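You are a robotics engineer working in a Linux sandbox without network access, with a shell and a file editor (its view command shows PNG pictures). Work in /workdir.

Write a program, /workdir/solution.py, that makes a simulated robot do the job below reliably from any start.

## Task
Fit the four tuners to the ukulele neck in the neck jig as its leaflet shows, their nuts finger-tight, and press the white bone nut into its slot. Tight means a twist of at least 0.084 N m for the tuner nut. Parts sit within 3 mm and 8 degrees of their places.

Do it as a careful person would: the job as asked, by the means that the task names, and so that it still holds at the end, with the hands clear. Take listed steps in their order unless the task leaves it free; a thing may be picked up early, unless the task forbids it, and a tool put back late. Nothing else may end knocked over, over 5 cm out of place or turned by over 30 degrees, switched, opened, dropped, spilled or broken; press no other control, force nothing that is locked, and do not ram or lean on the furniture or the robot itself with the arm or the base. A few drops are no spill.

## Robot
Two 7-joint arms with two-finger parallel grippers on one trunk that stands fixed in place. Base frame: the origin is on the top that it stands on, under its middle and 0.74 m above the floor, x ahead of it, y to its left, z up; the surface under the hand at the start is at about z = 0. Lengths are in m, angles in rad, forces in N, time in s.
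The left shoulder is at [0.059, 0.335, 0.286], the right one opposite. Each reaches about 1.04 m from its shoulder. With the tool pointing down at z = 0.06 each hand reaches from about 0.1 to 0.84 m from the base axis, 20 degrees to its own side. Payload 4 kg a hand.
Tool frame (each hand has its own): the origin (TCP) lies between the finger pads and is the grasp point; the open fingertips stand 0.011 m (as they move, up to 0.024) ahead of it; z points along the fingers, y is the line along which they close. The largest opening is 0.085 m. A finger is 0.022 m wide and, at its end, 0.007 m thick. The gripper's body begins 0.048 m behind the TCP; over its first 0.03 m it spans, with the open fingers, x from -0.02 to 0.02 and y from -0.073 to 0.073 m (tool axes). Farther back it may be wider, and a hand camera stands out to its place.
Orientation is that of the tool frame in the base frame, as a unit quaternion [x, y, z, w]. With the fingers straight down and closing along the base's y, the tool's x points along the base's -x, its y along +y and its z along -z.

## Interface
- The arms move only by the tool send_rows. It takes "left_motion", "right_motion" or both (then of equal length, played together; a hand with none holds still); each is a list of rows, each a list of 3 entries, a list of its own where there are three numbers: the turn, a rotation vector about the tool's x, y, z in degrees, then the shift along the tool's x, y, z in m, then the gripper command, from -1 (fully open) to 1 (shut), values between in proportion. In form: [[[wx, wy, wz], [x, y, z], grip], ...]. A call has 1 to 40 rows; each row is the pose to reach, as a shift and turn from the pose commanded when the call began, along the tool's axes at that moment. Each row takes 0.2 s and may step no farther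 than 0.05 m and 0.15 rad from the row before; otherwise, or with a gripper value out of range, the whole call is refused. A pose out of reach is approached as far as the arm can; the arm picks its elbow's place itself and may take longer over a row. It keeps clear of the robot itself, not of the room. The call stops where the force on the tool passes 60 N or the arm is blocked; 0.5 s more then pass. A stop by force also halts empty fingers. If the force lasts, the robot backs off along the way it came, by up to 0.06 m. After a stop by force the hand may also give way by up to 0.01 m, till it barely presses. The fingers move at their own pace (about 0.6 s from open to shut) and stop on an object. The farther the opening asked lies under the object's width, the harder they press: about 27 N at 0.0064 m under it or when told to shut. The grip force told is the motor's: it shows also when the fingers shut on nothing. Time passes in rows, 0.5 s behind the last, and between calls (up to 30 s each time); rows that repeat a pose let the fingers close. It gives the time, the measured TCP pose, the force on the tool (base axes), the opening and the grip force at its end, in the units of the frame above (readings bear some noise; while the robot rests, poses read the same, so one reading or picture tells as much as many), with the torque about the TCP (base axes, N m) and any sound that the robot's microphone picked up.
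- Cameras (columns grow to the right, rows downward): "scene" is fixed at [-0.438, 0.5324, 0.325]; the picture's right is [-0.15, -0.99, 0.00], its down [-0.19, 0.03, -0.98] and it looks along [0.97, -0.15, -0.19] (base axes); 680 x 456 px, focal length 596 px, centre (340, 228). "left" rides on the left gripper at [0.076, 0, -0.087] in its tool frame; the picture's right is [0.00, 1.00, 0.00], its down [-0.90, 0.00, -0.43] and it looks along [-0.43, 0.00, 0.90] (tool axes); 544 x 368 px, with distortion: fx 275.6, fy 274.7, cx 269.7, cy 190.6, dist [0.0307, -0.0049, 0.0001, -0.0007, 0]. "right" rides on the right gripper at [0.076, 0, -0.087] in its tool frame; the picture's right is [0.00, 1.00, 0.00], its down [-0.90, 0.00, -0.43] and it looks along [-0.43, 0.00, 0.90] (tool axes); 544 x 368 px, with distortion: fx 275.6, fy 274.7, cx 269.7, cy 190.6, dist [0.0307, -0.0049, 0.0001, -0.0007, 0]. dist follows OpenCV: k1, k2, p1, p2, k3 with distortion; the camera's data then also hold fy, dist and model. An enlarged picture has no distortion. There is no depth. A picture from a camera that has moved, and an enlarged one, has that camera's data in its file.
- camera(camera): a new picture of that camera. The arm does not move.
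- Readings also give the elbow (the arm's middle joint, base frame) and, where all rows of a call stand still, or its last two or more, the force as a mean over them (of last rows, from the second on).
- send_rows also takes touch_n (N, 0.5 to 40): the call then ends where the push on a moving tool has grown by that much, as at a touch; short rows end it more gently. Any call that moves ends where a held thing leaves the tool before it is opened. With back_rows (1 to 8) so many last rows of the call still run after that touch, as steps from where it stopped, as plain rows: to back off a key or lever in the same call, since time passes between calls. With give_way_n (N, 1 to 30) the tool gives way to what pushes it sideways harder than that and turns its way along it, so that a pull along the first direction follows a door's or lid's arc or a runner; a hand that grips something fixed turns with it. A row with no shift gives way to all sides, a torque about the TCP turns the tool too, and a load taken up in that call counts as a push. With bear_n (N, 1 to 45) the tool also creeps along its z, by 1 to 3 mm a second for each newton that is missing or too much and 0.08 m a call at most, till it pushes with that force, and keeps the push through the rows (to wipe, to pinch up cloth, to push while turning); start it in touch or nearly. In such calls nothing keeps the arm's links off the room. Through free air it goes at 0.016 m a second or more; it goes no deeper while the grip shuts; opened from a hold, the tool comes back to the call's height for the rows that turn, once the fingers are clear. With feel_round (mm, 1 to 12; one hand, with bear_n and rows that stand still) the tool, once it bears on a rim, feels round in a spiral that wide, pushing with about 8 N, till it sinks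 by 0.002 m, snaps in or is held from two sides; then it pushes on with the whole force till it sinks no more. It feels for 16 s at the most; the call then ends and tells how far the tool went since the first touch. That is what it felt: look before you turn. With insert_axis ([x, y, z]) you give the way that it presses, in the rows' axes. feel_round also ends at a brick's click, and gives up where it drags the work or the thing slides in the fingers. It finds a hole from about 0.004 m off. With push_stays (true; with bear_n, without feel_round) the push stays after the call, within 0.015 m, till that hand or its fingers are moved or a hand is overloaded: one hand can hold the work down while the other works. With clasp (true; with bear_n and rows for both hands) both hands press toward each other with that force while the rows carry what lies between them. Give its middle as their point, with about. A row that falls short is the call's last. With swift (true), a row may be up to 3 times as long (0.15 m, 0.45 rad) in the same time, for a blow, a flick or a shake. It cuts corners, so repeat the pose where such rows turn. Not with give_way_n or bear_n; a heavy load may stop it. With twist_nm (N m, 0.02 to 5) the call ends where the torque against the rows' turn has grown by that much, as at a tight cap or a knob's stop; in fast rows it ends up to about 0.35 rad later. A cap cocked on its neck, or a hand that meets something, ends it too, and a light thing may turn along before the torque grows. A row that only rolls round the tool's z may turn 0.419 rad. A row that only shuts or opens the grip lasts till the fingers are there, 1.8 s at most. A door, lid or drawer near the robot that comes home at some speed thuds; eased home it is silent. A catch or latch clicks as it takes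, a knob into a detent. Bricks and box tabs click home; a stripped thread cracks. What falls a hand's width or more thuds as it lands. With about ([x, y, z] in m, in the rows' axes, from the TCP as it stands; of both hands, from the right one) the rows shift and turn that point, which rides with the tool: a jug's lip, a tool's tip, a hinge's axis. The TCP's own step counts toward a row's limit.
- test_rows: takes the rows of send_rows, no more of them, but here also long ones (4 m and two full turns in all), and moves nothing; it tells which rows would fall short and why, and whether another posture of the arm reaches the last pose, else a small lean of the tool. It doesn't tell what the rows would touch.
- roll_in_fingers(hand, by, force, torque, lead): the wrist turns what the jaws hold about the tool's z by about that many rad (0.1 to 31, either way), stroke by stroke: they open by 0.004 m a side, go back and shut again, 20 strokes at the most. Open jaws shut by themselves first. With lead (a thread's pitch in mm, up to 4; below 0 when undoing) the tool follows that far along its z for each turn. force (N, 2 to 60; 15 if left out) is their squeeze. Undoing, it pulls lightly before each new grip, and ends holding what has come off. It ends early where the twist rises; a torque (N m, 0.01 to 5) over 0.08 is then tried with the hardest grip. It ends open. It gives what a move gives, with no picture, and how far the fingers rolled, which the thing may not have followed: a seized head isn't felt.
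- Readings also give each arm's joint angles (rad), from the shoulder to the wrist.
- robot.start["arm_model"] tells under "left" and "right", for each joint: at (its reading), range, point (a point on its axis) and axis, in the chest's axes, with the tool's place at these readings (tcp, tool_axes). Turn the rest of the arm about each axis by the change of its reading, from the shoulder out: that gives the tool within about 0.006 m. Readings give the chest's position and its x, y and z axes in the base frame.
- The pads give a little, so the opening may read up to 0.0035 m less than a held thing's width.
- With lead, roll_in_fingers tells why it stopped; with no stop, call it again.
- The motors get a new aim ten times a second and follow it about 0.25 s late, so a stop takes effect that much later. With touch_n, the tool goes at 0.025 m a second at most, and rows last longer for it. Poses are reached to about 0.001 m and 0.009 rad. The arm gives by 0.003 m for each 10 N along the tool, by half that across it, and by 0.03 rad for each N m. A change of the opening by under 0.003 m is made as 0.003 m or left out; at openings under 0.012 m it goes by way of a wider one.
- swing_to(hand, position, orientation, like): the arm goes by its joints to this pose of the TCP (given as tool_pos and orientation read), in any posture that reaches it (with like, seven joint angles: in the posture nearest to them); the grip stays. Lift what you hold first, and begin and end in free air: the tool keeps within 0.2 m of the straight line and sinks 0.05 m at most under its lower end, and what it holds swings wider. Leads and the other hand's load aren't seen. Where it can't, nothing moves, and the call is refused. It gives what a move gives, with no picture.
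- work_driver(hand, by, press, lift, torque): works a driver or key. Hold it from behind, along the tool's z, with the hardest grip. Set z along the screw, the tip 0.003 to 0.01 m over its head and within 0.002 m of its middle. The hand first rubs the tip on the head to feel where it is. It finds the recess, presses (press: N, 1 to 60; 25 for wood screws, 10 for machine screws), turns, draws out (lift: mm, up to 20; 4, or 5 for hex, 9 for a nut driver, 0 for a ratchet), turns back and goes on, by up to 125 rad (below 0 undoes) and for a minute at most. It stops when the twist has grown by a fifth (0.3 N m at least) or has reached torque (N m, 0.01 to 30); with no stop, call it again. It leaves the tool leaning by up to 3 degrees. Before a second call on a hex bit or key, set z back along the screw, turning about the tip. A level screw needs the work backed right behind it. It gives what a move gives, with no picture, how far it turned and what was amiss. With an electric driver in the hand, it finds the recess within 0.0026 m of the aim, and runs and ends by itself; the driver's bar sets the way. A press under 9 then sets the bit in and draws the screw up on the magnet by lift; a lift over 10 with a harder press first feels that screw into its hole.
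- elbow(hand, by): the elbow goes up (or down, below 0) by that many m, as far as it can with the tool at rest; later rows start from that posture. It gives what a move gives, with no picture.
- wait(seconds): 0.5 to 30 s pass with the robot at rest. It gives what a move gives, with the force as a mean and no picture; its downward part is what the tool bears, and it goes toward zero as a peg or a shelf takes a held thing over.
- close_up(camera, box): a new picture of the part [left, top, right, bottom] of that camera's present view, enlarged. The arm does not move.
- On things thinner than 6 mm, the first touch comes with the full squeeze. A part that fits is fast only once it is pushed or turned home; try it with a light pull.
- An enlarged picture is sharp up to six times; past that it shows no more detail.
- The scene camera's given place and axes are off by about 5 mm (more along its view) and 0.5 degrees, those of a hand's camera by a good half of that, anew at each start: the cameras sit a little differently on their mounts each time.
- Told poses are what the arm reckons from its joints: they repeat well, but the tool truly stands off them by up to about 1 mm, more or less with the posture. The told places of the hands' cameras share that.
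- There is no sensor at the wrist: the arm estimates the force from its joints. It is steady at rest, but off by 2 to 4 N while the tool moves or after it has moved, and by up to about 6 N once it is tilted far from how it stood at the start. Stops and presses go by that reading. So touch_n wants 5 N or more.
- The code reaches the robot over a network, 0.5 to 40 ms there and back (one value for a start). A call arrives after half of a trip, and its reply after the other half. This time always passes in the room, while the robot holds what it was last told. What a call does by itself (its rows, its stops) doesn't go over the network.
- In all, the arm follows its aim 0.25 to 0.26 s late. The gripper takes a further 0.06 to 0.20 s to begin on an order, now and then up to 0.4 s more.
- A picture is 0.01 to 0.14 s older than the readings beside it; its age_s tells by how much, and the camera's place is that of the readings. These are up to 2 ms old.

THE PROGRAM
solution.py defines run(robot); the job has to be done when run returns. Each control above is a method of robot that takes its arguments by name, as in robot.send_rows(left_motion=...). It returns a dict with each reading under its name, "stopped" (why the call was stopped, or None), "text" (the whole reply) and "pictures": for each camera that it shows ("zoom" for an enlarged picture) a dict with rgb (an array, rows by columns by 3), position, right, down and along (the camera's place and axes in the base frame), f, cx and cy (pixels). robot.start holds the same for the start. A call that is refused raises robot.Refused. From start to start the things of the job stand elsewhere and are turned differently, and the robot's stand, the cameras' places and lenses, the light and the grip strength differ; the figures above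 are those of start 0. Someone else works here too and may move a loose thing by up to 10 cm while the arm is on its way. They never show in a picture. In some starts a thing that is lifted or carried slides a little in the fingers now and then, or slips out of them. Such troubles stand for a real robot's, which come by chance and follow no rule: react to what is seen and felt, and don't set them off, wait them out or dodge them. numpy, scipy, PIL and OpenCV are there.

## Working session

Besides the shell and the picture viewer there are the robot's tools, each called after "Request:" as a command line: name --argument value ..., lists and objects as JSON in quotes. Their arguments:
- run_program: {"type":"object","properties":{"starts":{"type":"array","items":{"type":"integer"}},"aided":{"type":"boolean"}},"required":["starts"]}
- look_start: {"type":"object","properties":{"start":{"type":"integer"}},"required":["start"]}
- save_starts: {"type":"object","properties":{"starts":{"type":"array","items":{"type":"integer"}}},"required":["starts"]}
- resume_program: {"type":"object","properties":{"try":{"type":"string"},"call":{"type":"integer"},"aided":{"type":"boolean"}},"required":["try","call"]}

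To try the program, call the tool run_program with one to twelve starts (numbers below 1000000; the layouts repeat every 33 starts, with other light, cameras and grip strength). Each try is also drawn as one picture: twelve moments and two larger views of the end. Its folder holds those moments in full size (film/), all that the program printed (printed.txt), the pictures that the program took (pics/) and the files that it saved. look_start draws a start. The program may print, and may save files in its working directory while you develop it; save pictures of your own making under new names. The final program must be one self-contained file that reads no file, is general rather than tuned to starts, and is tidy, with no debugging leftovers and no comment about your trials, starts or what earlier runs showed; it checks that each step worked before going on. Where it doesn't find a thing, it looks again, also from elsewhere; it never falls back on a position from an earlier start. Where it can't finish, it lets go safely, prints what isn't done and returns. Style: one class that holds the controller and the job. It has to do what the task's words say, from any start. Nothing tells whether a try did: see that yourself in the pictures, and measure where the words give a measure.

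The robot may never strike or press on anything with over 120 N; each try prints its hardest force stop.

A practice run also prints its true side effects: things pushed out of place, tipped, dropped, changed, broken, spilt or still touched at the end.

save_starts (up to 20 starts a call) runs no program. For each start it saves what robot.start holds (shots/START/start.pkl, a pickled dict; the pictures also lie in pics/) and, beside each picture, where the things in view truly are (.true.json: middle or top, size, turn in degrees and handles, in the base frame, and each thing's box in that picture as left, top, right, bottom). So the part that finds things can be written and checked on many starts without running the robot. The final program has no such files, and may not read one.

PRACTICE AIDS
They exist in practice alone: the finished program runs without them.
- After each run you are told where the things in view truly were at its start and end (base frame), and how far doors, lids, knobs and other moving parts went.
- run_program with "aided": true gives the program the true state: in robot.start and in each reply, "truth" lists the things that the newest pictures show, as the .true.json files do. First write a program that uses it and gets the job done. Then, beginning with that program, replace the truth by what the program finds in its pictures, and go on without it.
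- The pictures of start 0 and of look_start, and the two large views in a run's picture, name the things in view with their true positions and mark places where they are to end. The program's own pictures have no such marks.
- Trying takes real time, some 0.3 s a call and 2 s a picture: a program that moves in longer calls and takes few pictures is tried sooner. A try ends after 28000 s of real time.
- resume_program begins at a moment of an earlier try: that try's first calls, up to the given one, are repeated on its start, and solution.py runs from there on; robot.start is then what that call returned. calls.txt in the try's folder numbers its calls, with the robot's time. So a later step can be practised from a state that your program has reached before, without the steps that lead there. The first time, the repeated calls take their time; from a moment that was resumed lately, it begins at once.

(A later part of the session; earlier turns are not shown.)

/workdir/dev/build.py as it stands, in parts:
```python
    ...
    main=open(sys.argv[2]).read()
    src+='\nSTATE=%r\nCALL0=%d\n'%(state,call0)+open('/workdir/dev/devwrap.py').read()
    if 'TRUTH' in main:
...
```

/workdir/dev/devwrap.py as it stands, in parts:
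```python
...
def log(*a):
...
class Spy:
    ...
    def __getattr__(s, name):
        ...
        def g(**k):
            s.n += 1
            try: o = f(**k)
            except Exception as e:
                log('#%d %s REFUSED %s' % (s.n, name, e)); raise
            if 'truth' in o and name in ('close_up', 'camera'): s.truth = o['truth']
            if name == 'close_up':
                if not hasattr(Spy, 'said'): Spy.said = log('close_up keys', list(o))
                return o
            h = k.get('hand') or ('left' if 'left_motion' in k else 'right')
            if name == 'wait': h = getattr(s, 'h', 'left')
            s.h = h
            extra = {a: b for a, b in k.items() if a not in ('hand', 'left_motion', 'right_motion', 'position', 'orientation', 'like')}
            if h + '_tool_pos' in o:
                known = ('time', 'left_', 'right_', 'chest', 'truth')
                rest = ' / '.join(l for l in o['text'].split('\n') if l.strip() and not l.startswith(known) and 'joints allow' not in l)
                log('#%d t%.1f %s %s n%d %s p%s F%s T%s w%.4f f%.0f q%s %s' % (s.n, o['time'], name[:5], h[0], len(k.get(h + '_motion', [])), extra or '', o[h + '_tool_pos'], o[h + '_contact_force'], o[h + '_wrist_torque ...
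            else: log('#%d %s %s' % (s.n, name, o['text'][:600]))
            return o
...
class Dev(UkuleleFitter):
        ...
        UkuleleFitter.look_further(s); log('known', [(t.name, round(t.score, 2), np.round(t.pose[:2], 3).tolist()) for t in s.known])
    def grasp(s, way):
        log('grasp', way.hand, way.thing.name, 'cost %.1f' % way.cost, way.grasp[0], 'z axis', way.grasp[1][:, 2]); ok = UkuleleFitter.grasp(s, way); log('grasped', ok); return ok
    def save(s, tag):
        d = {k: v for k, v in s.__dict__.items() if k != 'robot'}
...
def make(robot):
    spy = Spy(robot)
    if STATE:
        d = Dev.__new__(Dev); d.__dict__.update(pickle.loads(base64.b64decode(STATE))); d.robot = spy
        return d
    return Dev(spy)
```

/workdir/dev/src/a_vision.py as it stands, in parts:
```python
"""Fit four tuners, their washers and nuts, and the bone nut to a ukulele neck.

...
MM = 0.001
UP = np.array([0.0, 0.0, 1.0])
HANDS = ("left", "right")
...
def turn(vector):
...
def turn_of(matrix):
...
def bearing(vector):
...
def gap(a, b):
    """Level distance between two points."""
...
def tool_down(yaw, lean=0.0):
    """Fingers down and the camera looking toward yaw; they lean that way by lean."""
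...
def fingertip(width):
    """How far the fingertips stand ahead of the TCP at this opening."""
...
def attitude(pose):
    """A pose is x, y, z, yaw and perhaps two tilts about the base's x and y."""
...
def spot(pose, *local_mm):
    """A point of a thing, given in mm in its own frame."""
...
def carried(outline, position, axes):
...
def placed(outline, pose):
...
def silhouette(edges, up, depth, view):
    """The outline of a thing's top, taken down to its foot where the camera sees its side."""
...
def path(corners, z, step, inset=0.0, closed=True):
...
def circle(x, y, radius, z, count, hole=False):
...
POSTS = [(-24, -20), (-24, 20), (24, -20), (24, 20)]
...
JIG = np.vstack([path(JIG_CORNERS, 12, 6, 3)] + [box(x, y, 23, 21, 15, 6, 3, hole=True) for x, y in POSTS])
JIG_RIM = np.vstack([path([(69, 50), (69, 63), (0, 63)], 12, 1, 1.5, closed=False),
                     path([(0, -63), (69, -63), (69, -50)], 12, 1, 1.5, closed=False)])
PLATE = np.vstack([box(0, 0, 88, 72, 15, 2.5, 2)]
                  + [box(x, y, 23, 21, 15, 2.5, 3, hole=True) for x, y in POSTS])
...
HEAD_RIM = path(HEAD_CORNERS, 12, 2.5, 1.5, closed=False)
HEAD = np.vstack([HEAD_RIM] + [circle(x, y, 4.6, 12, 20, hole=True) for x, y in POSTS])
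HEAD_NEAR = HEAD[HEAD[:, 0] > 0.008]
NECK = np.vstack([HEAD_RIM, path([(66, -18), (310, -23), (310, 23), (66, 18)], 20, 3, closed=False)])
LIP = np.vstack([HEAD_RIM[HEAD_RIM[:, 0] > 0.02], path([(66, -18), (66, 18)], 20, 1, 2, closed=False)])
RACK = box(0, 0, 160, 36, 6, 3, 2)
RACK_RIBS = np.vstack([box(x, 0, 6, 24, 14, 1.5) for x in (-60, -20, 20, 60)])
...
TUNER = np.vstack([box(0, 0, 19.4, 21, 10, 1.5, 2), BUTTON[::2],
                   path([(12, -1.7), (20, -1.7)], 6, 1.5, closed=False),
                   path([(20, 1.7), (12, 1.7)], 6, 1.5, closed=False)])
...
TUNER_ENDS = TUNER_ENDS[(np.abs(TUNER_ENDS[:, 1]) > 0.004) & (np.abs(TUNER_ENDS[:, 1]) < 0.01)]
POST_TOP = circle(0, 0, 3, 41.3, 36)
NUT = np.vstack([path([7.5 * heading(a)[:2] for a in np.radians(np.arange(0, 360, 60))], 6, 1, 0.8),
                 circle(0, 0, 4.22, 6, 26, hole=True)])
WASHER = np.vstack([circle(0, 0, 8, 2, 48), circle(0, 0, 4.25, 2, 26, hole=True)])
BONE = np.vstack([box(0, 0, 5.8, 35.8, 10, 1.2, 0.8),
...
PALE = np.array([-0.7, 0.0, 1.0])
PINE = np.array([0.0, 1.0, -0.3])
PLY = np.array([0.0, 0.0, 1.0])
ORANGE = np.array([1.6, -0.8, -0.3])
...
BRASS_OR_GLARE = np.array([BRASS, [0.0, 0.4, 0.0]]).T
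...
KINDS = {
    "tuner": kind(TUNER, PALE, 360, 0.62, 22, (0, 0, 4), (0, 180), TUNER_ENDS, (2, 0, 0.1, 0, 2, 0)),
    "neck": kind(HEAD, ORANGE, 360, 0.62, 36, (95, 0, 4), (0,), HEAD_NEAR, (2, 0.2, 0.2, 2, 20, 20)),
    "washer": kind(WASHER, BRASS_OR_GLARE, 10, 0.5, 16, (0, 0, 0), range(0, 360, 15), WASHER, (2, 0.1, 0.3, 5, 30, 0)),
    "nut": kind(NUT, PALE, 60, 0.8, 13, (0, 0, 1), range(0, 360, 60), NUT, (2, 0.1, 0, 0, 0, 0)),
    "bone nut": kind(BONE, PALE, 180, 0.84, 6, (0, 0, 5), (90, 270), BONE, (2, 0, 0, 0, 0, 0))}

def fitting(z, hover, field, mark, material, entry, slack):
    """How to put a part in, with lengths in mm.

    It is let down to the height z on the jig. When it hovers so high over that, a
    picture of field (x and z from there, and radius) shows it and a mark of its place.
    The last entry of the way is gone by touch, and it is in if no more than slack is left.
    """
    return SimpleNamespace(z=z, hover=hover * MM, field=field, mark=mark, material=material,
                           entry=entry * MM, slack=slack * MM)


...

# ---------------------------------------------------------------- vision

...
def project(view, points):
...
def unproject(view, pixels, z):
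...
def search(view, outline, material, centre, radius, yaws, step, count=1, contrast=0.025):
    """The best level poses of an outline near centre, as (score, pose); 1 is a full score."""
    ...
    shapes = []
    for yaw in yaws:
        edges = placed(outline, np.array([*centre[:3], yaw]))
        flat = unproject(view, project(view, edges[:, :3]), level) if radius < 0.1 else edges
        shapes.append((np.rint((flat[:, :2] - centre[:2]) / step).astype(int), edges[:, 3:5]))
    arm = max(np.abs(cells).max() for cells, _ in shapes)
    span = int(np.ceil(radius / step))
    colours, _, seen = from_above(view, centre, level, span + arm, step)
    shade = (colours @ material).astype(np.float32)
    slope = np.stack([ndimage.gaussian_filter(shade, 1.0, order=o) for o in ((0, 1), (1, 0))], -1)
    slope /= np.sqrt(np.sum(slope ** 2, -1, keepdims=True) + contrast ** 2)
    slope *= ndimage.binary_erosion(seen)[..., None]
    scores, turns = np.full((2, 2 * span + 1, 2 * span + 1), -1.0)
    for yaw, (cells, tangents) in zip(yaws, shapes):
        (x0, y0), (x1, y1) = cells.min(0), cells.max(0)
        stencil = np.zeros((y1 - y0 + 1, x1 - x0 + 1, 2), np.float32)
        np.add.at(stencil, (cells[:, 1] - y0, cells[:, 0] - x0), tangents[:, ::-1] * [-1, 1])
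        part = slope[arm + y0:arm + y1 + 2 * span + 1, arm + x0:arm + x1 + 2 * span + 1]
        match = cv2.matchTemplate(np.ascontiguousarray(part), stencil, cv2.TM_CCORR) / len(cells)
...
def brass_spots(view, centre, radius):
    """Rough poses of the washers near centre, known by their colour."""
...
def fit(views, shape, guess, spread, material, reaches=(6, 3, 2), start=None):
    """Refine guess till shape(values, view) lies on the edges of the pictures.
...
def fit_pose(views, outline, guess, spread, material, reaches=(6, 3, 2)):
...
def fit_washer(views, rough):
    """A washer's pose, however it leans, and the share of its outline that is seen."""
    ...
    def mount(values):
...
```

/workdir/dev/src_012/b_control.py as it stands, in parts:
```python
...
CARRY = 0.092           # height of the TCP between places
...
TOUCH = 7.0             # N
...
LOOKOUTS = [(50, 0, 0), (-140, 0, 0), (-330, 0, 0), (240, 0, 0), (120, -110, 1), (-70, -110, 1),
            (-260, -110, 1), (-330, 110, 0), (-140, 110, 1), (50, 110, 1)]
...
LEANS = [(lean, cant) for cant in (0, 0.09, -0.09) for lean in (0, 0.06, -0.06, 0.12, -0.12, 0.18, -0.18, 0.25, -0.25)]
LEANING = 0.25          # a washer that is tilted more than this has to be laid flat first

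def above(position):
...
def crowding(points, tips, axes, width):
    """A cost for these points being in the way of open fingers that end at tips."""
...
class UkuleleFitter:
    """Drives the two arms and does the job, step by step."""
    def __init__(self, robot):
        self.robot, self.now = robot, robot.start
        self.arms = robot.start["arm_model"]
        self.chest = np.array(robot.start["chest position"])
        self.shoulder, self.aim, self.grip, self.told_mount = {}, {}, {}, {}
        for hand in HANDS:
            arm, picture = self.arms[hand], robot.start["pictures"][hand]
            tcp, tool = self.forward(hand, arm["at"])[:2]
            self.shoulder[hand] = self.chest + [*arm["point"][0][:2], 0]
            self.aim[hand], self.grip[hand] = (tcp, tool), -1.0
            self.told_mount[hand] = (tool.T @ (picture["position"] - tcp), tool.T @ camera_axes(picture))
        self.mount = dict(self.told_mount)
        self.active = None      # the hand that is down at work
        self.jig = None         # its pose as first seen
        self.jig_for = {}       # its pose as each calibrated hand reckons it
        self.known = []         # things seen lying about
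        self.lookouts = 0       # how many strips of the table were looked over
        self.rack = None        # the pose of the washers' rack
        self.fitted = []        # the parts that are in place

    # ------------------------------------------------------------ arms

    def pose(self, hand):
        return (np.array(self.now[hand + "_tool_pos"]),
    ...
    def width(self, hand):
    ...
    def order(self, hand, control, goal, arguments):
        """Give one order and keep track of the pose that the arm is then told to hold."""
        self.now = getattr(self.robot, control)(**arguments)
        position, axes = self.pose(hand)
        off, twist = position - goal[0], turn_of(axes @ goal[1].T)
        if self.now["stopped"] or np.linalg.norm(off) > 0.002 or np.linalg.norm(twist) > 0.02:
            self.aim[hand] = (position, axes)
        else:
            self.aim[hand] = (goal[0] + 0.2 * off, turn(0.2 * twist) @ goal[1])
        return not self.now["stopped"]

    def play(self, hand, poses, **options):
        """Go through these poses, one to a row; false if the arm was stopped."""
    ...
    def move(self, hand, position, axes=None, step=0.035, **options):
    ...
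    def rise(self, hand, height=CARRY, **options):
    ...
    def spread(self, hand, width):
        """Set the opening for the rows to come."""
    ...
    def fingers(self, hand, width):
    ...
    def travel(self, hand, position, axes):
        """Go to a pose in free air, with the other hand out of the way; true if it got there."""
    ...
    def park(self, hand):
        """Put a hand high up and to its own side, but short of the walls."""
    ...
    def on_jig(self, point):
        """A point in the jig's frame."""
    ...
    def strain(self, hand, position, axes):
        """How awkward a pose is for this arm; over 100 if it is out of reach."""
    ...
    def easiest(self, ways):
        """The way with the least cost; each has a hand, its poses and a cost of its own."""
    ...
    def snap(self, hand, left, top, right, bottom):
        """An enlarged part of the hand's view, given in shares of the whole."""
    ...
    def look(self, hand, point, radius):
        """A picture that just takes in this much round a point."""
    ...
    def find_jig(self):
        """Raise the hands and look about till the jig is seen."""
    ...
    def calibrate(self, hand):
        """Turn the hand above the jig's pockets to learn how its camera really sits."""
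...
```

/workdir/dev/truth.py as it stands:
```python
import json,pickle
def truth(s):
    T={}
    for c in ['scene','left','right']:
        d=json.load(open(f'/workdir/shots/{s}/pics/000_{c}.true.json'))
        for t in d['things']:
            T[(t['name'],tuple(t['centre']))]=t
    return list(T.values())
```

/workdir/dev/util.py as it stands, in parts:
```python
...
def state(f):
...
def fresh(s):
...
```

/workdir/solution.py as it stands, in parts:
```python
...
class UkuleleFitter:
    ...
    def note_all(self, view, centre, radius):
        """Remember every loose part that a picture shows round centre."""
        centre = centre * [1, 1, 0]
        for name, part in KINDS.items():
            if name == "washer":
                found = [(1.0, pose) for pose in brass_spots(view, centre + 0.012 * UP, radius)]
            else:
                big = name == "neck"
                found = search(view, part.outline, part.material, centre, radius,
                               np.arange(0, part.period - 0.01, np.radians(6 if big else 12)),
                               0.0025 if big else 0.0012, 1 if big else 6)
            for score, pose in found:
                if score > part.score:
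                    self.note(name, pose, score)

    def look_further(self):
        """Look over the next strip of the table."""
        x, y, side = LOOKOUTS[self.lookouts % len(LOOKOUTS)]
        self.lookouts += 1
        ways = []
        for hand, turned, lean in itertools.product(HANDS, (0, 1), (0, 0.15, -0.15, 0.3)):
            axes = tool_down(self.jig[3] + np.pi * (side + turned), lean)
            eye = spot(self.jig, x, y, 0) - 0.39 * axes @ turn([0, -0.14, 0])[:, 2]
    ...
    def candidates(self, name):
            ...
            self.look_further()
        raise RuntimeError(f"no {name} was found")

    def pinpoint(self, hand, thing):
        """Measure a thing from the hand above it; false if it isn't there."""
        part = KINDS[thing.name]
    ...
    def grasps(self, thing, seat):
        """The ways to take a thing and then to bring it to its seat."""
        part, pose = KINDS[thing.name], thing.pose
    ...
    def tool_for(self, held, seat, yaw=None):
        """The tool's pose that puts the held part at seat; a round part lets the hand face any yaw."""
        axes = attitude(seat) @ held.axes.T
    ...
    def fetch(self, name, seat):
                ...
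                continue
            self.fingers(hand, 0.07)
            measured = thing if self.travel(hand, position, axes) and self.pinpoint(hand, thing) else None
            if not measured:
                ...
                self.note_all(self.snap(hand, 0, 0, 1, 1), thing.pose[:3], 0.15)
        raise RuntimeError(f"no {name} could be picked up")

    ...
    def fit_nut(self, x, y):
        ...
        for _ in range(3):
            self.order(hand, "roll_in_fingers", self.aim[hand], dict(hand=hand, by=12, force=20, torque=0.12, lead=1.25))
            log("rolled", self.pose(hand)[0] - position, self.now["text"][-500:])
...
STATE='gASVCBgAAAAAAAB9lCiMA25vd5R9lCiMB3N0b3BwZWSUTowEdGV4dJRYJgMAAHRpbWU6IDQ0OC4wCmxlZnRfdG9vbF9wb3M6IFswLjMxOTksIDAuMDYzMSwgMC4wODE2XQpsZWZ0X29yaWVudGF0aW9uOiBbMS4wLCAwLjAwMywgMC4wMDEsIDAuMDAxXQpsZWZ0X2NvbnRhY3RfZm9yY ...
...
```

View /workdir/dev/m.png

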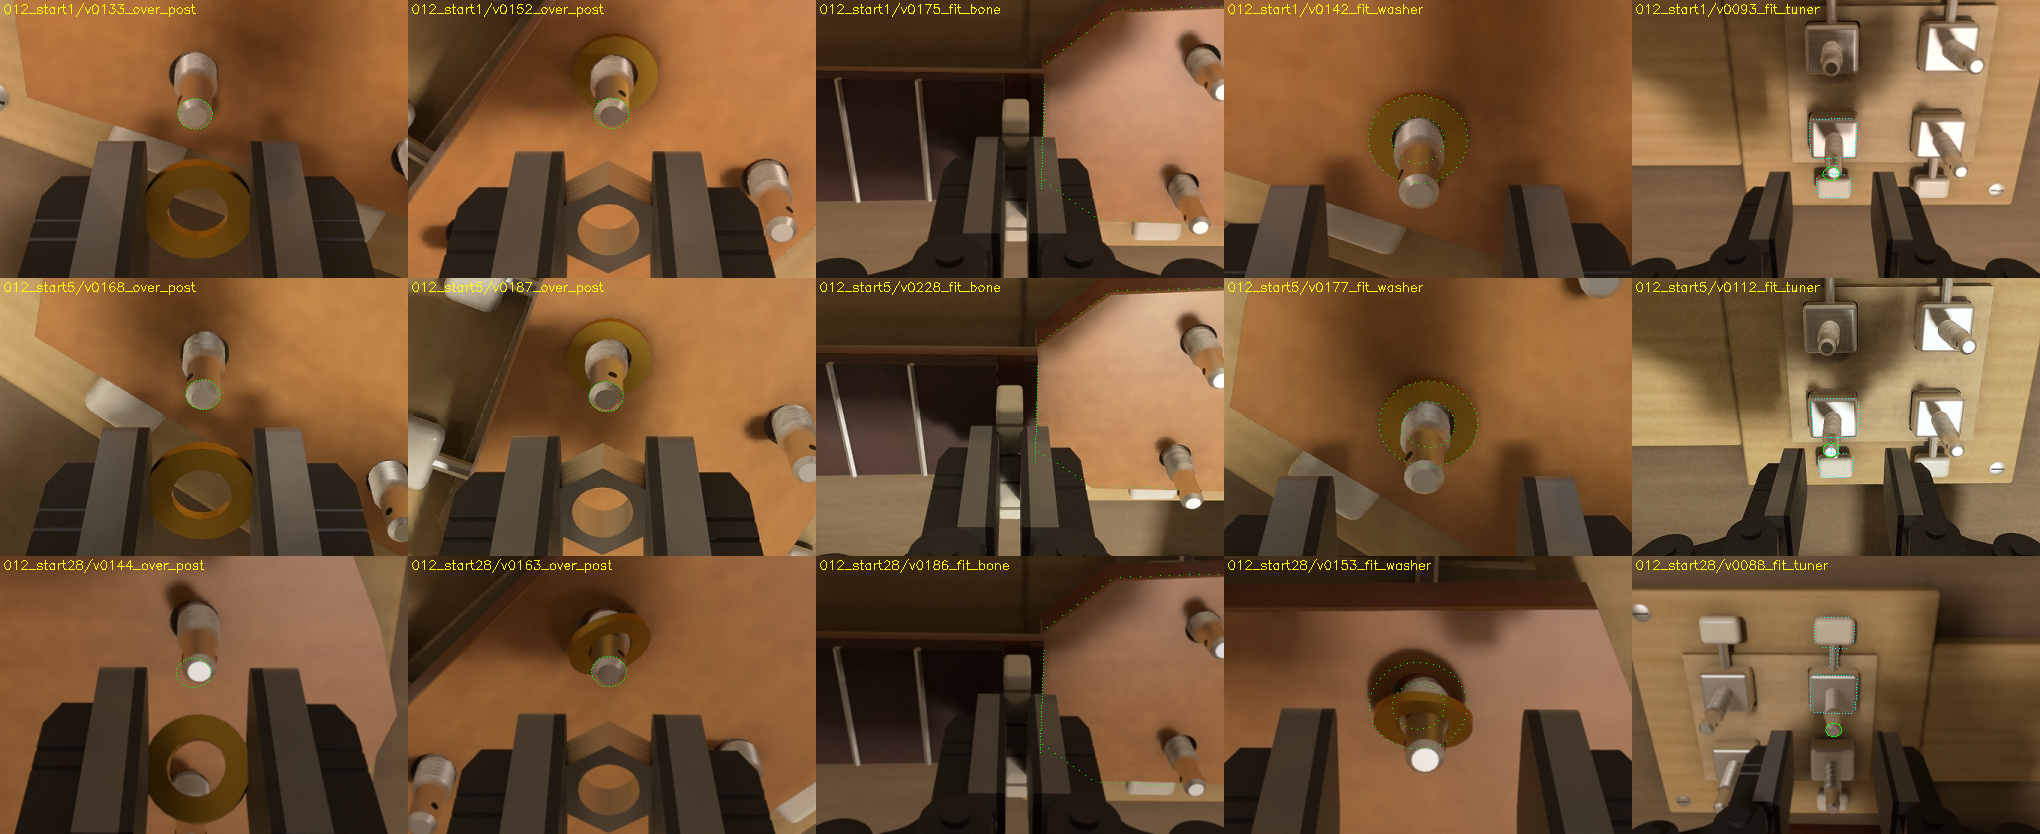

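```bash
cd /workdir; python3 - <<'E'
p='/workdir/dev/src/a_vision.py'; s=open(p).read()
def sub(a,b):
    global s
    assert s.count(a)==1,(s.count(a),a); s=s.replace(a,b)
sub('''LIP = np.vstack([HEAD_RIM[HEAD_RIM[:, 0] > 0.02], path([(66, -18), (66, 18)], 20, 1, 2, closed=False)])''',
    '''LIP = path([(66, -18), (66, 18)], 20, 0.5, 1.5, closed=False)''')
sub('''POST_TOP = circle(0, 0, 3, 41.3, 36)
''','''POST_TOP = circle(0, 0, 3, 41.3, 36)
POST_FACE = circle(0, 0, 2.25, 42, 36)
''')
sub('''WASHER = np.vstack(''','''WASHER_RIM = circle(0, 0, 8, 1.5, 48)
WASHER = np.vstack(''')
a=s.index('def fitting('); b=s.index('# ---------------------------------------------------------------- vision')
s=s[:a]+'''def fitting(z, hover, field, marks, mark_z, material, entry, slack):
    """How to put a part in, with lengths in mm.

    It is let down to the height z on the jig. When it hovers so high over that, a
    picture of field (x and z from its seat, and radius) shows it and one of the marks,
    whose origin is at mark_z. The last entry of the way down is gone by touch, and
    the part is in if no more than slack of it is left.
    """
    return SimpleNamespace(z=z, hover=hover * MM, field=np.array(field) * MM, marks=marks, mark_z=mark_z,
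                           material=material, entry=entry * MM, slack=slack * MM)


FITTINGS = {
    "tuner": fitting(12, 16, (0, 20, 48), [PLATE], 0, PLY, 7, 1.5),
    "neck": fitting(24, 36, (40, 36, 40), [JIG_RIM], 0, PINE, 34, 26),
    "washer": fitting(36, 44, (0, 32, 24), [POST_TOP, POST_FACE], 12, PALE, 22, 3.5),
    "nut": fitting(45, 35, (0, 23, 24), [POST_TOP, POST_FACE], 12, PALE, 13, 2.5),
    "bone nut": fitting(41, 12, (0, 7, 36), [LIP], 24, ORANGE, 7, 1.8)}
SLOT = (73, 0)          # the bone nut's place on the jig
HEAD_TOP = 36           # heights on the jig, in mm
WASHER_TOP = 38
BONE_TOP = 50
PITCH = 1.25            # of the tuners' thread
THREAD = 7              # the way of a nut from where it takes to the washer
TWIST = 0.13            # N m, to be safely over finger-tight


'''+s[b:]
sub('''    shade = (colours @ material).astype(np.float32)
    slope = np.stack([ndimage.gaussian_filter(shade, 1.0, order=o) for o in ((0, 1), (1, 0))], -1)
''','''    shade = (colours @ material).astype(np.float32)
    slope = np.stack([ndimage.gaussian_filter(shade, 1.0, order=o) for o in ((0, 1), (1, 0))], -1)
''')
open(p,'w').write(s)

p='/workdir/dev/src/b_control.py'; s=open(p).read()
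sub('''        self.fitted = []        # the parts that are in place
''','''        self.fitted = []        # the parts that are in place
        self.held = None        # the part in the fingers
        self.lost_at = None     # where a part last slipped out of them
        self.snapped = False    # whether a push fit was heard to go home
''')
sub('''        position, axes = self.pose(hand)
        off, twist =''','''        position, axes = self.pose(hand)
        self.snapped |= "snap" in self.now["text"]
        if "left the tool" in (self.now["stopped"] or ""):
            self.lost_at = position
        off, twist =''')
open(p,'w').write(s)
E
cat > dev/src/c_fetch.py <<'E'

    def note(self, name, pose, score):
        """Remember a loose thing, unless it is on the jig, on the neck or not of this kit."""
        x, y = self.on_jig(pose[:3])[:2]
        if not (-0.47 < x < 0.4 and -0.32 < y < 0.42):
            return
        if -0.069 < x < 0.32 and abs(y) < (0.063 if x < 0.069 else 0.039):
            return
        for thing in self.known:
            if thing.name == "neck" and name in ("tuner", "bone nut"):
                along, across = (pose[:3] - thing.pose[:3]) @ attitude(thing.pose)[:, :2]
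                if 0.06 < along < 0.32 and abs(across) < 0.03:
                    return
        twins = [t for t in self.known if t.name == name and gap(t.pose, pose) < (0.3 if name == "neck" else 0.014)]
        if all(score >= twin.score - 0.05 for twin in twins):
            self.forget(*twins)
            self.known.append(SimpleNamespace(name=name, pose=pose, score=score))

    def forget(self, *things):
        self.known = [thing for thing in self.known if not any(thing is gone for gone in things)]

    def yaws(self, name, step):
        """The ways that a loose part may be turned; the neck lies about along the jig."""
        if name == "neck":
            return self.jig[3] + np.radians(np.arange(-90, 91, step))
        return np.arange(0, KINDS[name].period - 0.01, np.radians(step))

    def note_all(self, view, centre, radius):
        """Remember every loose part that a picture shows round centre."""
        centre = centre * [1, 1, 0]
        for name, part in KINDS.items():
            if name == "washer":
                found = [(1.0, pose) for pose in brass_spots(view, centre + 0.012 * UP, radius)]
            elif name == "neck":
                found = search(view, HEAD, ORANGE, centre, radius, self.yaws(name, 6), 0.0025)
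            else:
                found = search(view, part.outline, part.material, centre, radius, self.yaws(name, 12), 0.0012, 6)
            for score, pose in found:
                if score > part.score:
                    self.note(name, pose, score)

    def look_further(self):
        """Look over the next strip of the table."""
        x, y, side = LOOKOUTS[self.lookouts % len(LOOKOUTS)]
        self.lookouts += 1
        ways = []
        for hand, turned, lean in itertools.product(HANDS, (0, 1), (0, 0.15, -0.15, 0.3)):
            axes = tool_down(self.jig[3] + np.pi * (side + turned), lean)
            eye = spot(self.jig, x, y, 0) - 0.39 * axes @ turn([0, -0.14, 0])[:, 2]
            ways.append(SimpleNamespace(hand=hand, poses=[(eye - axes @ self.mount[hand][0], axes)],
                                        cost=6 * abs(lean) + 2 * turned * (y != 0)))
        way = self.easiest(ways)
        if way and self.travel(way.hand, *way.poses[0]):
            for left in (0, 0.47):
                view = self.snap(way.hand, left, 0, left + 0.53, 0.53)
                self.note_all(view, unproject(view, np.array(view.size) / 2, 0), 0.24)

    def look_round(self, hand, point):
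        """Look from higher up for what lies round a point near the hand."""
        self.spread(hand, 0.085)
        self.rise(hand, 0.17)
        self.note_all(self.snap(hand, 0, 0, 1, 1), point, 0.15)

    def candidates(self, name):
        for _ in range(len(LOOKOUTS) + 1):
            things = [thing for thing in self.known if thing.name == name]
            if things:
                return things
            self.look_further()
        raise RuntimeError(f"no {name} was found")

    def pinpoint(self, hand, thing):
        """Measure a thing from the hand above it; false if it isn't there."""
        part = KINDS[thing.name]
        if thing.name == "washer":
            return self.pinpoint_washer(hand, thing)
        big = thing.name == "neck"
        view = self.look(hand, spot(thing.pose, 30 * big, 0, 8), 0.11 if big else 0.055)
        outline = HEAD_NEAR if big else part.outline
        score, pose = search(view, outline, part.material, thing.pose, 0.025, self.yaws(thing.name, 4),
                             0.0012 if big else 0.0006)[0]
        if score < part.score:
            return False
        thing.pose, _ = fit_pose([view], outline, pose, [0.001, 0.001, 1e-6, 0.05], part.material, (4, 3, 2))
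        return True

    def pinpoint_washer(self, hand, thing):
        """A washer may lie at three heights or lean on a rib, so it takes two pictures."""
        position, axes = self.aim[hand]
        views = [self.look(hand, thing.pose[:3], 0.04)]
        rough = min(brass_spots(views[0], thing.pose[:3], 0.018) or [thing.pose], key=lambda p: gap(p, thing.pose))
        if self.rack is None:
            self.find_rack(self.look(hand, rough[:3], 0.13), rough)
        self.move(hand, min((position + side * axes[:, 1] for side in (-0.05, 0.05)),
                            key=lambda p: self.strain(hand, p, axes)))
        views.append(self.look(hand, rough[:3], 0.04))
        self.move(hand, position)
        pose, share = fit_washer(views, rough)
        tilt = np.hypot(*pose[4:])
        if tilt < LEANING:
            level = min(WASHER_LEVELS, key=lambda z: abs(z - 0.001 - pose[2]))
        else:
            level = min(WASHER_LEVELS[:2] + 0.008 * np.sin(tilt), key=lambda z: abs(z - 0.001 - pose[2]))
        pose[:3] = unproject(views[0], project(views[0], pose[:3] + MM * UP), level + MM) - MM * UP
        thing.pose = pose
        return share > KINDS["washer"].score

    def find_rack(self, view, near):
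        score, pose = search(view, RACK, PINE, near[:3] * [1, 1, 0], 0.09, np.radians(np.arange(0, 180, 2)), 0.001)[0]
        if score > 0.6:
            self.rack = fit_pose([view], RACK, pose, [0.002, 0.002, 1e-6, 0.03], PINE)[0]

    # ------------------------------------------------------------ taking things

    def obstacles(self, point, but=None):
        """Points on the upper edges of all that lies round a point."""
        outlines = [placed(JIG, self.jig)]
        if self.rack is not None:
            outlines.append(placed(RACK_RIBS, self.rack))
        for other in self.known + self.fitted:
            if other is not but:
                outlines.append(placed(NECK if other.name == "neck" else KINDS[other.name].outline, other.pose))
                if other.name == "tuner" and gap(other.pose, point) > 0.01:
                    outlines.append(placed(POST_TOP, other.pose))
        points = np.vstack(outlines)[:, :3]
        return points[gap(points.T, point) < 0.06]

    def grasps(self, thing, seat):
        """The ways to take a thing and then to bring it to its seat."""
        part, pose = KINDS[thing.name], thing.pose
        hold = pose[:3] + turn(pose[3] * UP) @ part.hold
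        points, tilt = self.obstacles(hold, thing), turn_of(attitude(pose) @ turn(-pose[3] * UP))
        turns, slides, leans, tilted = part.turns, (0,), LEANS, np.linalg.norm(tilt) > LEANING
        if thing.name == "washer":
            slides, leans = (0, 0.003, -0.003, 0.006, -0.006), LEANS[:1]
            hold[2] -= 0.0015 * (tilted or pose[2] > 0.01)
            if tilted:
                turns = bearing(tilt) + np.radians([90, 80, 100, 270, 260, 280])
        for turned, slide in itertools.product(turns, slides):
            level = tool_down(pose[3] + turned)
            tips = hold + slide * level[:, 0]
            cost = crowding(points, tips, level, part.width) + 150 * abs(slide)
            for (lean, cant), hand in itertools.product(leans, HANDS):
                axes = tool_down(pose[3] + turned, lean)
                raised = tips + UP * (0.011 * abs(lean) + (part.width / 2 + 0.007) * abs(cant))
                held = SimpleNamespace(name=thing.name, hand=hand, thing=thing, tilted=tilted,
                                       offset=(pose[:3] - raised) @ axes + UP * fingertip(part.width),
                                       axes=axes.T @ turn(pose[3] * UP))
                axes = axes @ turn([cant, 0, 0])
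                held.origin = (raised - axes[:, 2] * fingertip(part.width), axes)
                yaw = bearing(seat[:3] - self.shoulder[hand]) + np.pi if part.period < 2 else None
                poses = [held.origin, self.tool_for(held, seat, yaw)]
                yield SimpleNamespace(hand=hand, held=held, poses=[(above(p), a) for p, a in poses] + poses,
                                      cost=cost + 40 * abs(lean) + 90 * abs(cant))

    def tool_for(self, held, seat, yaw=None):
        """The tool's pose that puts the held part at seat; a round part lets the hand face any yaw."""
        axes = attitude(seat) @ held.axes.T
        if yaw is not None:
            axes = turn(UP * (yaw - bearing(-axes[:, 0]))) @ axes
        return seat[:3] - axes @ held.offset, axes

    def holds(self, held):
        return self.grip[held.hand] == 1 and abs(self.width(held.hand) - KINDS[held.name].width - 0.0005) < 0.0025

    def fetch(self, name, seat):
        """Pick up a part that can go to seat; gives how it is held."""
        measured = None
        for _ in range(16):
            things = [measured] if measured else self.candidates(name)
            way = self.easiest([way for thing in things for way in self.grasps(thing, seat)])
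            if way is None:
                self.forget(*things)
                measured = None
                continue
            hand, thing, (position, axes) = way.hand, way.held.thing, way.poses[0]
            if hand not in self.jig_for:
                self.calibrate(hand)
            tcp, tool = self.aim[hand]
            if measured and gap(tcp, position) < 0.025 and np.linalg.norm(turn_of(tool @ axes.T)) < 0.3:
                if self.grasp(way.held):
                    self.forget(thing)
                    return way.held
                measured = None
                continue
            self.spread(hand, 0.07)
            self.play(hand, [self.aim[hand]])
            measured = thing if self.travel(hand, position, axes) and self.pinpoint(hand, thing) else None
            if not measured:
                self.forget(thing)
                self.look_round(hand, thing.pose[:3])
        raise RuntimeError(f"no {name} could be picked up")

    def release(self, held):
        self.fingers(held.hand, KINDS[held.name].width + (0.015 if held.name == "neck" else 0.008))
        self.aim[held.hand] = self.pose(held.hand)

    def grasp(self, held):
        """Go down on a part, shut the fingers and lift it; true if it came along."""
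        hand, (position, axes) = held.hand, held.origin
        self.spread(hand, KINDS[held.name].width + (0.016 if held.name == "neck" else 0.009))
        self.move(hand, above(position) - 0.005 * UP, axes)
        on_floor = held.name == "washer" and not held.tilted and held.thing.pose[2] < 0.01
        self.move(hand, position - 0.002 * UP * on_floor, step=0.004, touch_n=TOUCH)
        if self.pose(hand)[0][2] < position[2] + 0.002:
            self.fingers(hand, 0)
            if self.holds(held):
                held.offset = held.offset + (position - self.pose(hand)[0]) @ axes * [1, 0, not on_floor]
                self.held = held
                self.rise(hand, step=0.015)
                if self.holds(held):
                    return True
            self.release(held)
        self.rise(hand)
        return False

    def carry(self, held, position, axes):
        """Take a part to above this pose; the long neck goes straight and keeps its direction."""
        hand = held.hand
        if held.name == "neck":
            self.rise(hand, CARRY + 0.008)
            self.move(hand, above(position) + 0.008 * UP, axes, step=0.02)
        else:
            self.travel(hand, above(position), axes)
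        return self.holds(held)

    def put_back(self, held):
        """Set a part down where it was taken from, or look for it where it slipped out."""
        hand, (position, axes) = held.hand, held.origin
        if self.holds(held) and self.carry(held, position, axes):
            self.move(hand, position - 0.002 * UP, step=0.004, touch_n=5)
            self.known.append(held.thing)
        self.release(held)
        self.rise(hand)
        if self.lost_at is not None:
            self.travel(hand, above(self.lost_at), self.aim[hand][1])
            self.look_round(hand, self.lost_at)

    def measure_held(self, view, held):
        """Correct how the part sits in the fingers by a picture of it."""
        part = KINDS[held.name]
        grip = held.offset + held.axes @ part.hold

        def pose(values):
            return grip + values[:3] + turn(values[3:]) @ (held.offset - grip), turn(values[3:]) @ held.axes

        def shape(values, v):
            offset, axes = pose(values)
            edges = carried(part.in_hand, v.tcp + v.tool @ offset, v.tool @ axes)
            return silhouette(edges, v.tool @ axes[:, 2], 2 * MM, v) if held.name == "washer" else edges

        fits = [fit([view], shape, [slide * MM, 0, 0, 0, 0, 0], part.play, part.material, (16, 8, 4, 2))
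                for slide in (0, 2.5, -2.5, 5, -5)]
        values, share = max(fits, key=lambda found: found[1] - 30 * abs(found[0][0]))
        held.offset, held.axes = pose(values)
        log("held", held.name, round(share, 2), values * 1000)
E
cat > dev/src/d_job.py <<'E'

    # ------------------------------------------------------------ putting things in

    def seat(self, name, place, hand=None):
        """The pose that a part is let down to, as this hand reckons it."""
        jig = self.jig_for.get(hand, self.jig)
        turned = np.copysign(np.pi / 2, place[1]) if name == "tuner" else 0.0
        return np.r_[spot(jig, *place, FITTINGS[name].z), jig[3] + turned]

    def facing(self, held, seat):
        """The best yaw of the hand for a round part at a post; None for the other parts."""
        if KINDS[held.name].period > 2:
            return None
        points, ways = self.obstacles(seat[:3]), []
        for turned in np.radians(np.arange(-135, 136, 15)):
            yaw = bearing(self.shoulder[held.hand] - seat[:3]) + turned
            strokes = (0, 0.8, 1.6, 2.4) if held.name == "nut" else (0,)
            poses = [self.tool_for(held, seat, yaw - stroke) for stroke in strokes]
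            tips = poses[0][0] + poses[0][1][:, 2] * fingertip(0.016)
            cost = crowding(points[points[:, 2] > 0.05], tips, poses[0][1], 0.016)
            ways.append(SimpleNamespace(hand=held.hand, poses=poses, yaw=yaw,
                                        cost=cost + abs(turned) * (held.name == "nut")))
        way = self.easiest(ways)
        if way is None:
            raise RuntimeError("a post is out of reach")
        return way.yaw

    def sight(self, view, held, place):
        """The seat of a part, corrected by where a picture shows the mark of its place."""
        how, seat = FITTINGS[held.name], self.seat(held.name, place, held.hand)
        jig = self.jig_for[held.hand]
        on_post = KINDS[held.name].period < 2
        guess = np.r_[spot(jig, *np.multiply(place, on_post), how.mark_z), jig[3]]
        mark, share = max((fit_pose([view], mark, guess, [0.001, 0.001, 1e-4, 0.004], how.material, (16, 8, 4, 2))
                           for mark in how.marks), key=lambda found: found[1])
        log("mark", round(share, 2), (mark - guess) * 1000)
        if share < 0.4 or gap(mark, guess) > 0.003:
            return seat
        return np.r_[mark[:3] + turn(UP * (mark[3] - guess[3])) @ (seat[:3] - guess[:3]), seat[3] + mark[3] - guess[3]]

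    def insert(self, held, place):
        """Bring a part over its place, measure both and let it down; true if it went in."""
        hand, how, seat = held.hand, FITTINGS[held.name], self.seat(held.name, place, held.hand)
        yaw = self.facing(held, seat)
        if not self.carry(held, *self.tool_for(held, seat, yaw)):
            return False
        for _ in range(2):
            position, axes = self.tool_for(held, seat, yaw)
            self.move(hand, position + how.hover * UP, axes, step=0.02)
            if not self.holds(held):
                return False
            view = self.look(hand, spot(seat, how.field[0] / MM, 0, how.field[1] / MM), how.field[2])
            self.measure_held(view, held)
            position, axes = self.tool_for(held, self.sight(view, held, place), yaw)
            self.move(hand, position + how.entry * UP, axes, step=0.01)
            self.move(hand, position - 0.003 * UP, step=0.002, touch_n=5 if held.name == "neck" else TOUCH)
            log("short", held.name, (self.pose(hand)[0] - position) * 1000)
            if self.pose(hand)[0][2] > position[2] + how.slack and held.name != "neck" and self.holds(held):
                self.play(hand, [self.aim[hand]] * 4, bear_n=8, feel_round=3)
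                log("felt", (self.pose(hand)[0] - position) * 1000)
            if self.pose(hand)[0][2] <= position[2] + how.slack:
                return self.holds(held)
            self.move(hand, self.aim[hand][0] + 0.004 * UP)
            self.aim[hand] = self.pose(hand)
            self.rise(hand, position[2] + how.hover, step=0.01)
        return False

    def lay_flat(self, held):
        """Let a tilted washer fall flat amid the posts and take it up again."""
        hand, jig = held.hand, self.jig_for[held.hand]
        middle = np.r_[spot(jig, 0, 0, HEAD_TOP), jig[3]]
        held.offset[2] = fingertip(KINDS["washer"].width)
        way = self.easiest([SimpleNamespace(hand=hand, cost=0, poses=[self.tool_for(held, middle, jig[3] + turned)])
                            for turned in (0, np.pi)])
        if way is None or not self.carry(held, *way.poses[0]):
            return False
        position = way.poses[0][0]
        self.move(hand, position + 0.012 * UP, step=0.02)
        self.move(hand, position + 0.003 * UP, step=0.002, touch_n=5)
        self.release(held)
        self.move(hand, position - 0.002 * UP, step=0.002, touch_n=TOUCH)
        self.fingers(hand, 0)
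        self.rise(hand, step=0.015)
        return self.holds(held)

    def press(self, hand, place, z, force, opening=0.0):
        """Press the fingertips down on a point of the jig; gives by how much they stay above it."""
        jig = self.jig_for[hand]
        position = spot(jig, *place, z) + fingertip(opening) * UP
        way = self.easiest([SimpleNamespace(hand=hand, cost=0, poses=[(position, tool_down(jig[3] + turned))])
                            for turned in np.radians([0, 90, 180, 270])])
        if way is None or not self.travel(hand, above(position) + 0.005 * UP, way.poses[0][1]):
            raise RuntimeError("the work is out of reach")
        self.fingers(hand, opening)
        self.move(hand, position - 0.002 * UP, step=0.004, touch_n=TOUCH)
        self.play(hand, [self.aim[hand]] * 10, bear_n=force)
        height = self.pose(hand)[0][2] - position[2]
        log("pressed", height * 1000, self.snapped)
        self.rise(hand)
        self.aim[hand] = self.pose(hand)
        return height

    def shows(self, hand, seat, outlines, material):
        """Whether a picture shows each of these outlines at seat."""
        view = self.look(hand, seat[:3] + 0.015 * UP, 0.045)
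        found = [max((search(view, outline, weights, seat, 0.008, [seat[3]], 0.0004)[0]
                      for weights in material.reshape(3, -1).T), key=lambda f: f[0]) for outline in outlines]
        log("shows", [(round(score, 2), round(gap(pose, seat) * 1000, 1)) for score, pose in found])
        return all(score > 0.5 and gap(pose, seat) < 0.0028 for score, pose in found)

    def screw_down(self, hand, place):
        """Turn the held nut till the twist is reached twice in a row; true if it is then down."""
        jig = self.jig_for[hand]
        lowest = spot(jig, *place, WASHER_TOP + 1.3) + fingertip(KINDS["nut"].width) * UP
        turned, stops = 0.0, 0
        while stops < 2 and turned < 60:
            by = 2.0 if stops else 7.0
            if turned:
                position = self.aim[hand][0] if gap(self.aim[hand][0], lowest) < 0.003 else lowest
                self.move(hand, np.r_[position[:2], lowest[2] + (by - 2) / (2 * np.pi) * PITCH * MM])
            self.order(hand, "roll_in_fingers", self.aim[hand],
                       {"hand": hand, "by": by, "force": 20, "torque": TWIST, "lead": PITCH})
            self.spread(hand, KINDS["nut"].width + 0.008)
            self.aim[hand] = self.pose(hand)
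            rolled = self.now["fingers rolled"]
            turned += max(rolled, 0.5)
            stops = stops + 1 if "torque asked" in (self.now["stopped"] or "") and (not stops or rolled < 0.3) else 0
            log("rolled", turned, stops, (self.pose(hand)[0] - lowest) * 1000)
        return stops == 2 and turned / (2 * np.pi) * PITCH > THREAD - 1.5

    def secure(self, held, place):
        """Let go of a part that is in, finish it as its kind needs, and check that it sits."""
        hand, seat = held.hand, self.seat(held.name, place, held.hand)
        if held.name == "nut":
            tight = self.screw_down(hand, place)
            self.rise(hand)
            return tight
        self.release(held)
        self.rise(hand)
        if held.name == "tuner":
            return self.shows(hand, seat, [TUNER, POST_TOP], PALE)
        if held.name == "neck":
            return any(self.press(hand, place, HEAD_TOP, force) < 0.0015 for force in (10, 20))
        if held.name == "washer":
            if self.shows(hand, seat, [WASHER_RIM], BRASS_OR_GLARE):
                return True
            self.press(hand, place, WASHER_TOP, 8, 0.0105)
            return self.shows(hand, seat, [WASHER_RIM], BRASS_OR_GLARE)
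        for force in (22, 35):
            self.press(hand, place, BONE_TOP, force)
            if self.snapped:
                return True
        return False

    # ------------------------------------------------------------ the job

    def install(self, name, place):
        """Fetch a part and fit it, anew if it is lost or does not go in."""
        for _ in range(5):
            held = self.fetch(name, self.seat(name, place))
            self.lost_at, self.snapped = None, False
            if (not held.tilted or self.lay_flat(held)) and self.insert(held, place):
                pose = self.pose(held.hand)
                if self.secure(held, place):
                    self.fitted.append(SimpleNamespace(name=name, pose=self.seat(name, place)))
                    return
                if name == "nut":
                    raise RuntimeError("a nut would not go down its thread")
                self.travel(held.hand, above(pose[0]), pose[1])
                self.grasp(SimpleNamespace(**{**vars(held), "origin": pose}))
            self.put_back(held)
        raise RuntimeError(f"the {name} would not go in")

    def steps(self):
        return ([("tuner", post) for post in POSTS] + [("neck", (0, 0))]
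                + [(name, post) for name in ("washer", "nut") for post in POSTS] + [("bone nut", SLOT)])

    def work(self):
        self.find_jig()
        self.calibrate(min(HANDS, key=lambda hand: abs(gap(self.shoulder[hand], self.jig) - 0.4)))
        for _ in range(3):
            self.look_further()
        for name, place in self.steps():
            self.install(name, place)

    def withdraw(self):
        """Set down what is still held and take the hands away from the work."""
        if self.held is not None and self.holds(self.held):
            self.lost_at = None
            self.put_back(self.held)
        if self.active is not None:
            self.rise(self.active)
            self.fingers(self.active, 0.07)
            self.park(self.active)

    def run(self):
        for stage in (self.work, self.withdraw):
            try:
                stage()
            except (RuntimeError, self.robot.Refused) as trouble:
                print(f"Stopped: {trouble}.")
        left = [name for name, _ in self.steps()[len(self.fitted):]]
        print("Not done: " + ", ".join(left) + "." if left else "The tuners and the bone nut are fitted.")


def run(robot):
    UkuleleFitter(robot).run()
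E
python3 - <<'E'
p='/workdir/dev/src/b_control.py'; s=open(p).read()
s=s.replace('''LEANING = 0.25 ''','''WASHER_LEVELS = np.array([0.0, 0.006, 0.014])      # the table, the rack's plate and its ribs
LEANING = 0.25 ''')
open(p,'w').write(s)
p='/workdir/dev/devwrap.py'; s=open(p).read()
s=s.replace('''    def grasp(s, way):
        log('grasp', way.hand, way.thing.name, 'cost %.1f' % way.cost, way.grasp[0], 'z axis', way.grasp[1][:, 2]); ok = UkuleleFitter.grasp(s, way); log('grasped', ok); return ok
''','''    def grasp(s, held):
        log('grasp', held.hand, held.name, held.origin[0], 'z axis', held.origin[1][:, 2], 'tilted' * int(held.tilted)); ok = UkuleleFitter.grasp(s, held); log('grasped', ok); return ok
    def install(s, name, place):
        s.save('before %s %s' % (name, place)); UkuleleFitter.install(s, name, place)
    def put_back(s, held):
        log('PUT BACK', held.name, s.lost_at); UkuleleFitter.put_back(s, held)
    def look_round(s, hand, point):
        UkuleleFitter.look_round(s, hand, point); log('LOOKED ROUND', [(t.name, round(t.score, 2), np.round(t.pose[:2], 3).tolist()) for t in s.known])
    def withdraw(s):
        s.save('end'); UkuleleFitter.withdraw(s)
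''')
s=s.replace('''        d = Dev.__new__(Dev); d.__dict__.update(pickle''','''        d = Dev.__new__(Dev); d.held = d.lost_at = None; d.snapped = False; d.__dict__.update(pickle''')
s=s.replace("            if name == 'close_up':\n                if not hasattr(Spy, 'said'): Spy.said = log('close_up keys', list(o))\n                return o\n","            if name == 'close_up': return o\n")
open(p,'w').write(s)
E
cat > dev/full.py <<'E'
def run(robot):
    d = make(robot)
    if STATE:
        def work():
            for name, place in d.steps()[len(d.fitted):]: d.install(name, place)
        d.work = work
    try: d.run()
    except Exception: log(traceback.format_exc()); raise
E
python3 dev/build.py dev dev/full.py; python3 -m pyflakes solution.py 2>/dev/null | head; python3 -c "
import ast;ast.parse(open('/workdir/solution.py').read())"; nproc; grep -n "fingers rolled" -r runs/013_start1/calls.txt | head -2; tail -3 runs/013_start1/calls.txt | cut -c1-300
```

```text
2
241 544.8 s roll_in_fingers
242 544.8 s close_up
243 545.5 s send_rows
```

```bash
cd /workdir; python3 - <<'E'
def edit(p,pairs):
    s=open(p).read()
    for a,b in pairs:
        assert s.count(a)==1,(s.count(a),a); s=s.replace(a,b)
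    open(p,'w').write(s)
edit('/workdir/dev/src/c_fetch.py',[('''            if hand not in self.jig_for:
                self.calibrate(hand)
''',''),('itertools.product(leans, HANDS)','itertools.product(leans, self.jig_for)'),
('itertools.product(HANDS, (0, 1), (0, 0.15','itertools.product(self.jig_for, (0, 1), (0, 0.15'),
('''            self.spread(hand, 0.07)
            self.play(hand, [self.aim[hand]])
''','''            self.fingers(hand, 0.07)
''')])
edit('/workdir/dev/src/d_job.py',[('''        self.calibrate(min(HANDS, key=lambda hand: abs(gap(self.shoulder[hand], self.jig) - 0.4)))
''','''        for hand in reversed(HANDS):
            if gap(self.shoulder[hand], self.jig) < 0.68:
                self.calibrate(hand)
''')])
E
cat > dev/ed.py <<'E'
def edit(p,pairs):
    p='/workdir/dev/src/'+p if '/' not in p else p
    s=open(p).read()
    for a,b in pairs:
        assert s.count(a)==1,(s.count(a),a); s=s.replace(a,b)
    open(p,'w').write(s)
E
cat > dev/names.py <<'E'
"""undefined global names and unknown self attributes"""
import ast,sys,builtins,symtable,re
src=open(sys.argv[1] if len(sys.argv)>1 else '/workdir/solution.py').read()
top=symtable.symtable(src,'s','exec'); G={s.get_name() for s in top.get_symbols() if s.is_assigned() or s.is_imported() or s.is_namespace()}
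def walk(t):
    for s in t.get_symbols():
        if s.is_global() and s.is_referenced() and s.get_name() not in G and not hasattr(builtins,s.get_name()): print('undefined',s.get_name(),'in',t.get_name())
    for c in t.get_children(): walk(c)
walk(top)
used=set(re.findall(r'self\.(\w+)',src)); T=ast.parse(src)
defs={n.name for n in ast.walk(T) if isinstance(n,ast.FunctionDef)}|{n.attr for n in ast.walk(T) if isinstance(n,ast.Attribute) and isinstance(n.ctx,ast.Store)}
print('unknown attrs',used-defs)
print('unused',[g for g in G|{n.name for n in ast.walk(T) if isinstance(n,ast.FunctionDef)} if len(re.findall(r'\b'+g+r'\b',src))<2])
E
python3 dev/build.py dev dev/full.py; python3 dev/names.py; python3 - <<'E'
import sys; sys.path.insert(0,'/workdir/dev')
from util import *
for s in (0,8,10,13,3,20,24,23,22,5):
    u=fresh(s); print(s,u.shoulder)
    break
for f in sorted(glob.glob('/workdir/runs/0*/state*.pkl')):
    pass
seen={}
for f in sorted(glob.glob('/workdir/runs/0*/state*.pkl')):
    try: u=state(f)
    except Exception: continue
    if getattr(u,'jig',None) is not None: seen[f.split('start')[1].split('/')[0]]=(u.jig.round(3),[round(gap(u.shoulder[h],u.jig),3) for h in HANDS])
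for k,v in seen.items(): print(k,v)
E
```

```text
unknown attrs set()
unused ['__getattr__', 'json']
0 {'left': array([0.06  , 0.33  , 0.2859]), 'right': array([ 0.06  , -0.33  ,  0.2859])}
0 (array([ 0.61 ,  0.438, -0.002,  0.788]), [np.float64(0.56), np.float64(0.944)])
24 (array([0.319, 0.19 , 0.   , 1.57 ]), [np.float64(0.294), np.float64(0.581)])
5 (array([ 0.17,  0.04, -0.  ,  1.57]), [np.float64(0.31), np.float64(0.386)])
6 (array([ 0.321, -0.011, -0.001,  1.581]), [np.float64(0.43), np.float64(0.412)])
1 (array([ 0.32 , -0.01 ,  0.   ,  1.574]), [np.float64(0.428), np.float64(0.412)])
10 (array([0.606, 0.438, 0.   , 0.787]), [np.float64(0.557), np.float64(0.943)])
14 (array([0.22 , 0.09 , 0.   , 1.573]), [np.float64(0.288), np.float64(0.449)])
23 (array([0.319, 0.091, 0.   , 1.577]), [np.float64(0.352), np.float64(0.494)])
28 (array([ 0.32 ,  0.09 , -0.   ,  1.571]), [np.float64(0.354), np.float64(0.494)])
9 (array([0.32 , 0.09 , 0.   , 1.572]), [np.float64(0.353), np.float64(0.494)])
```

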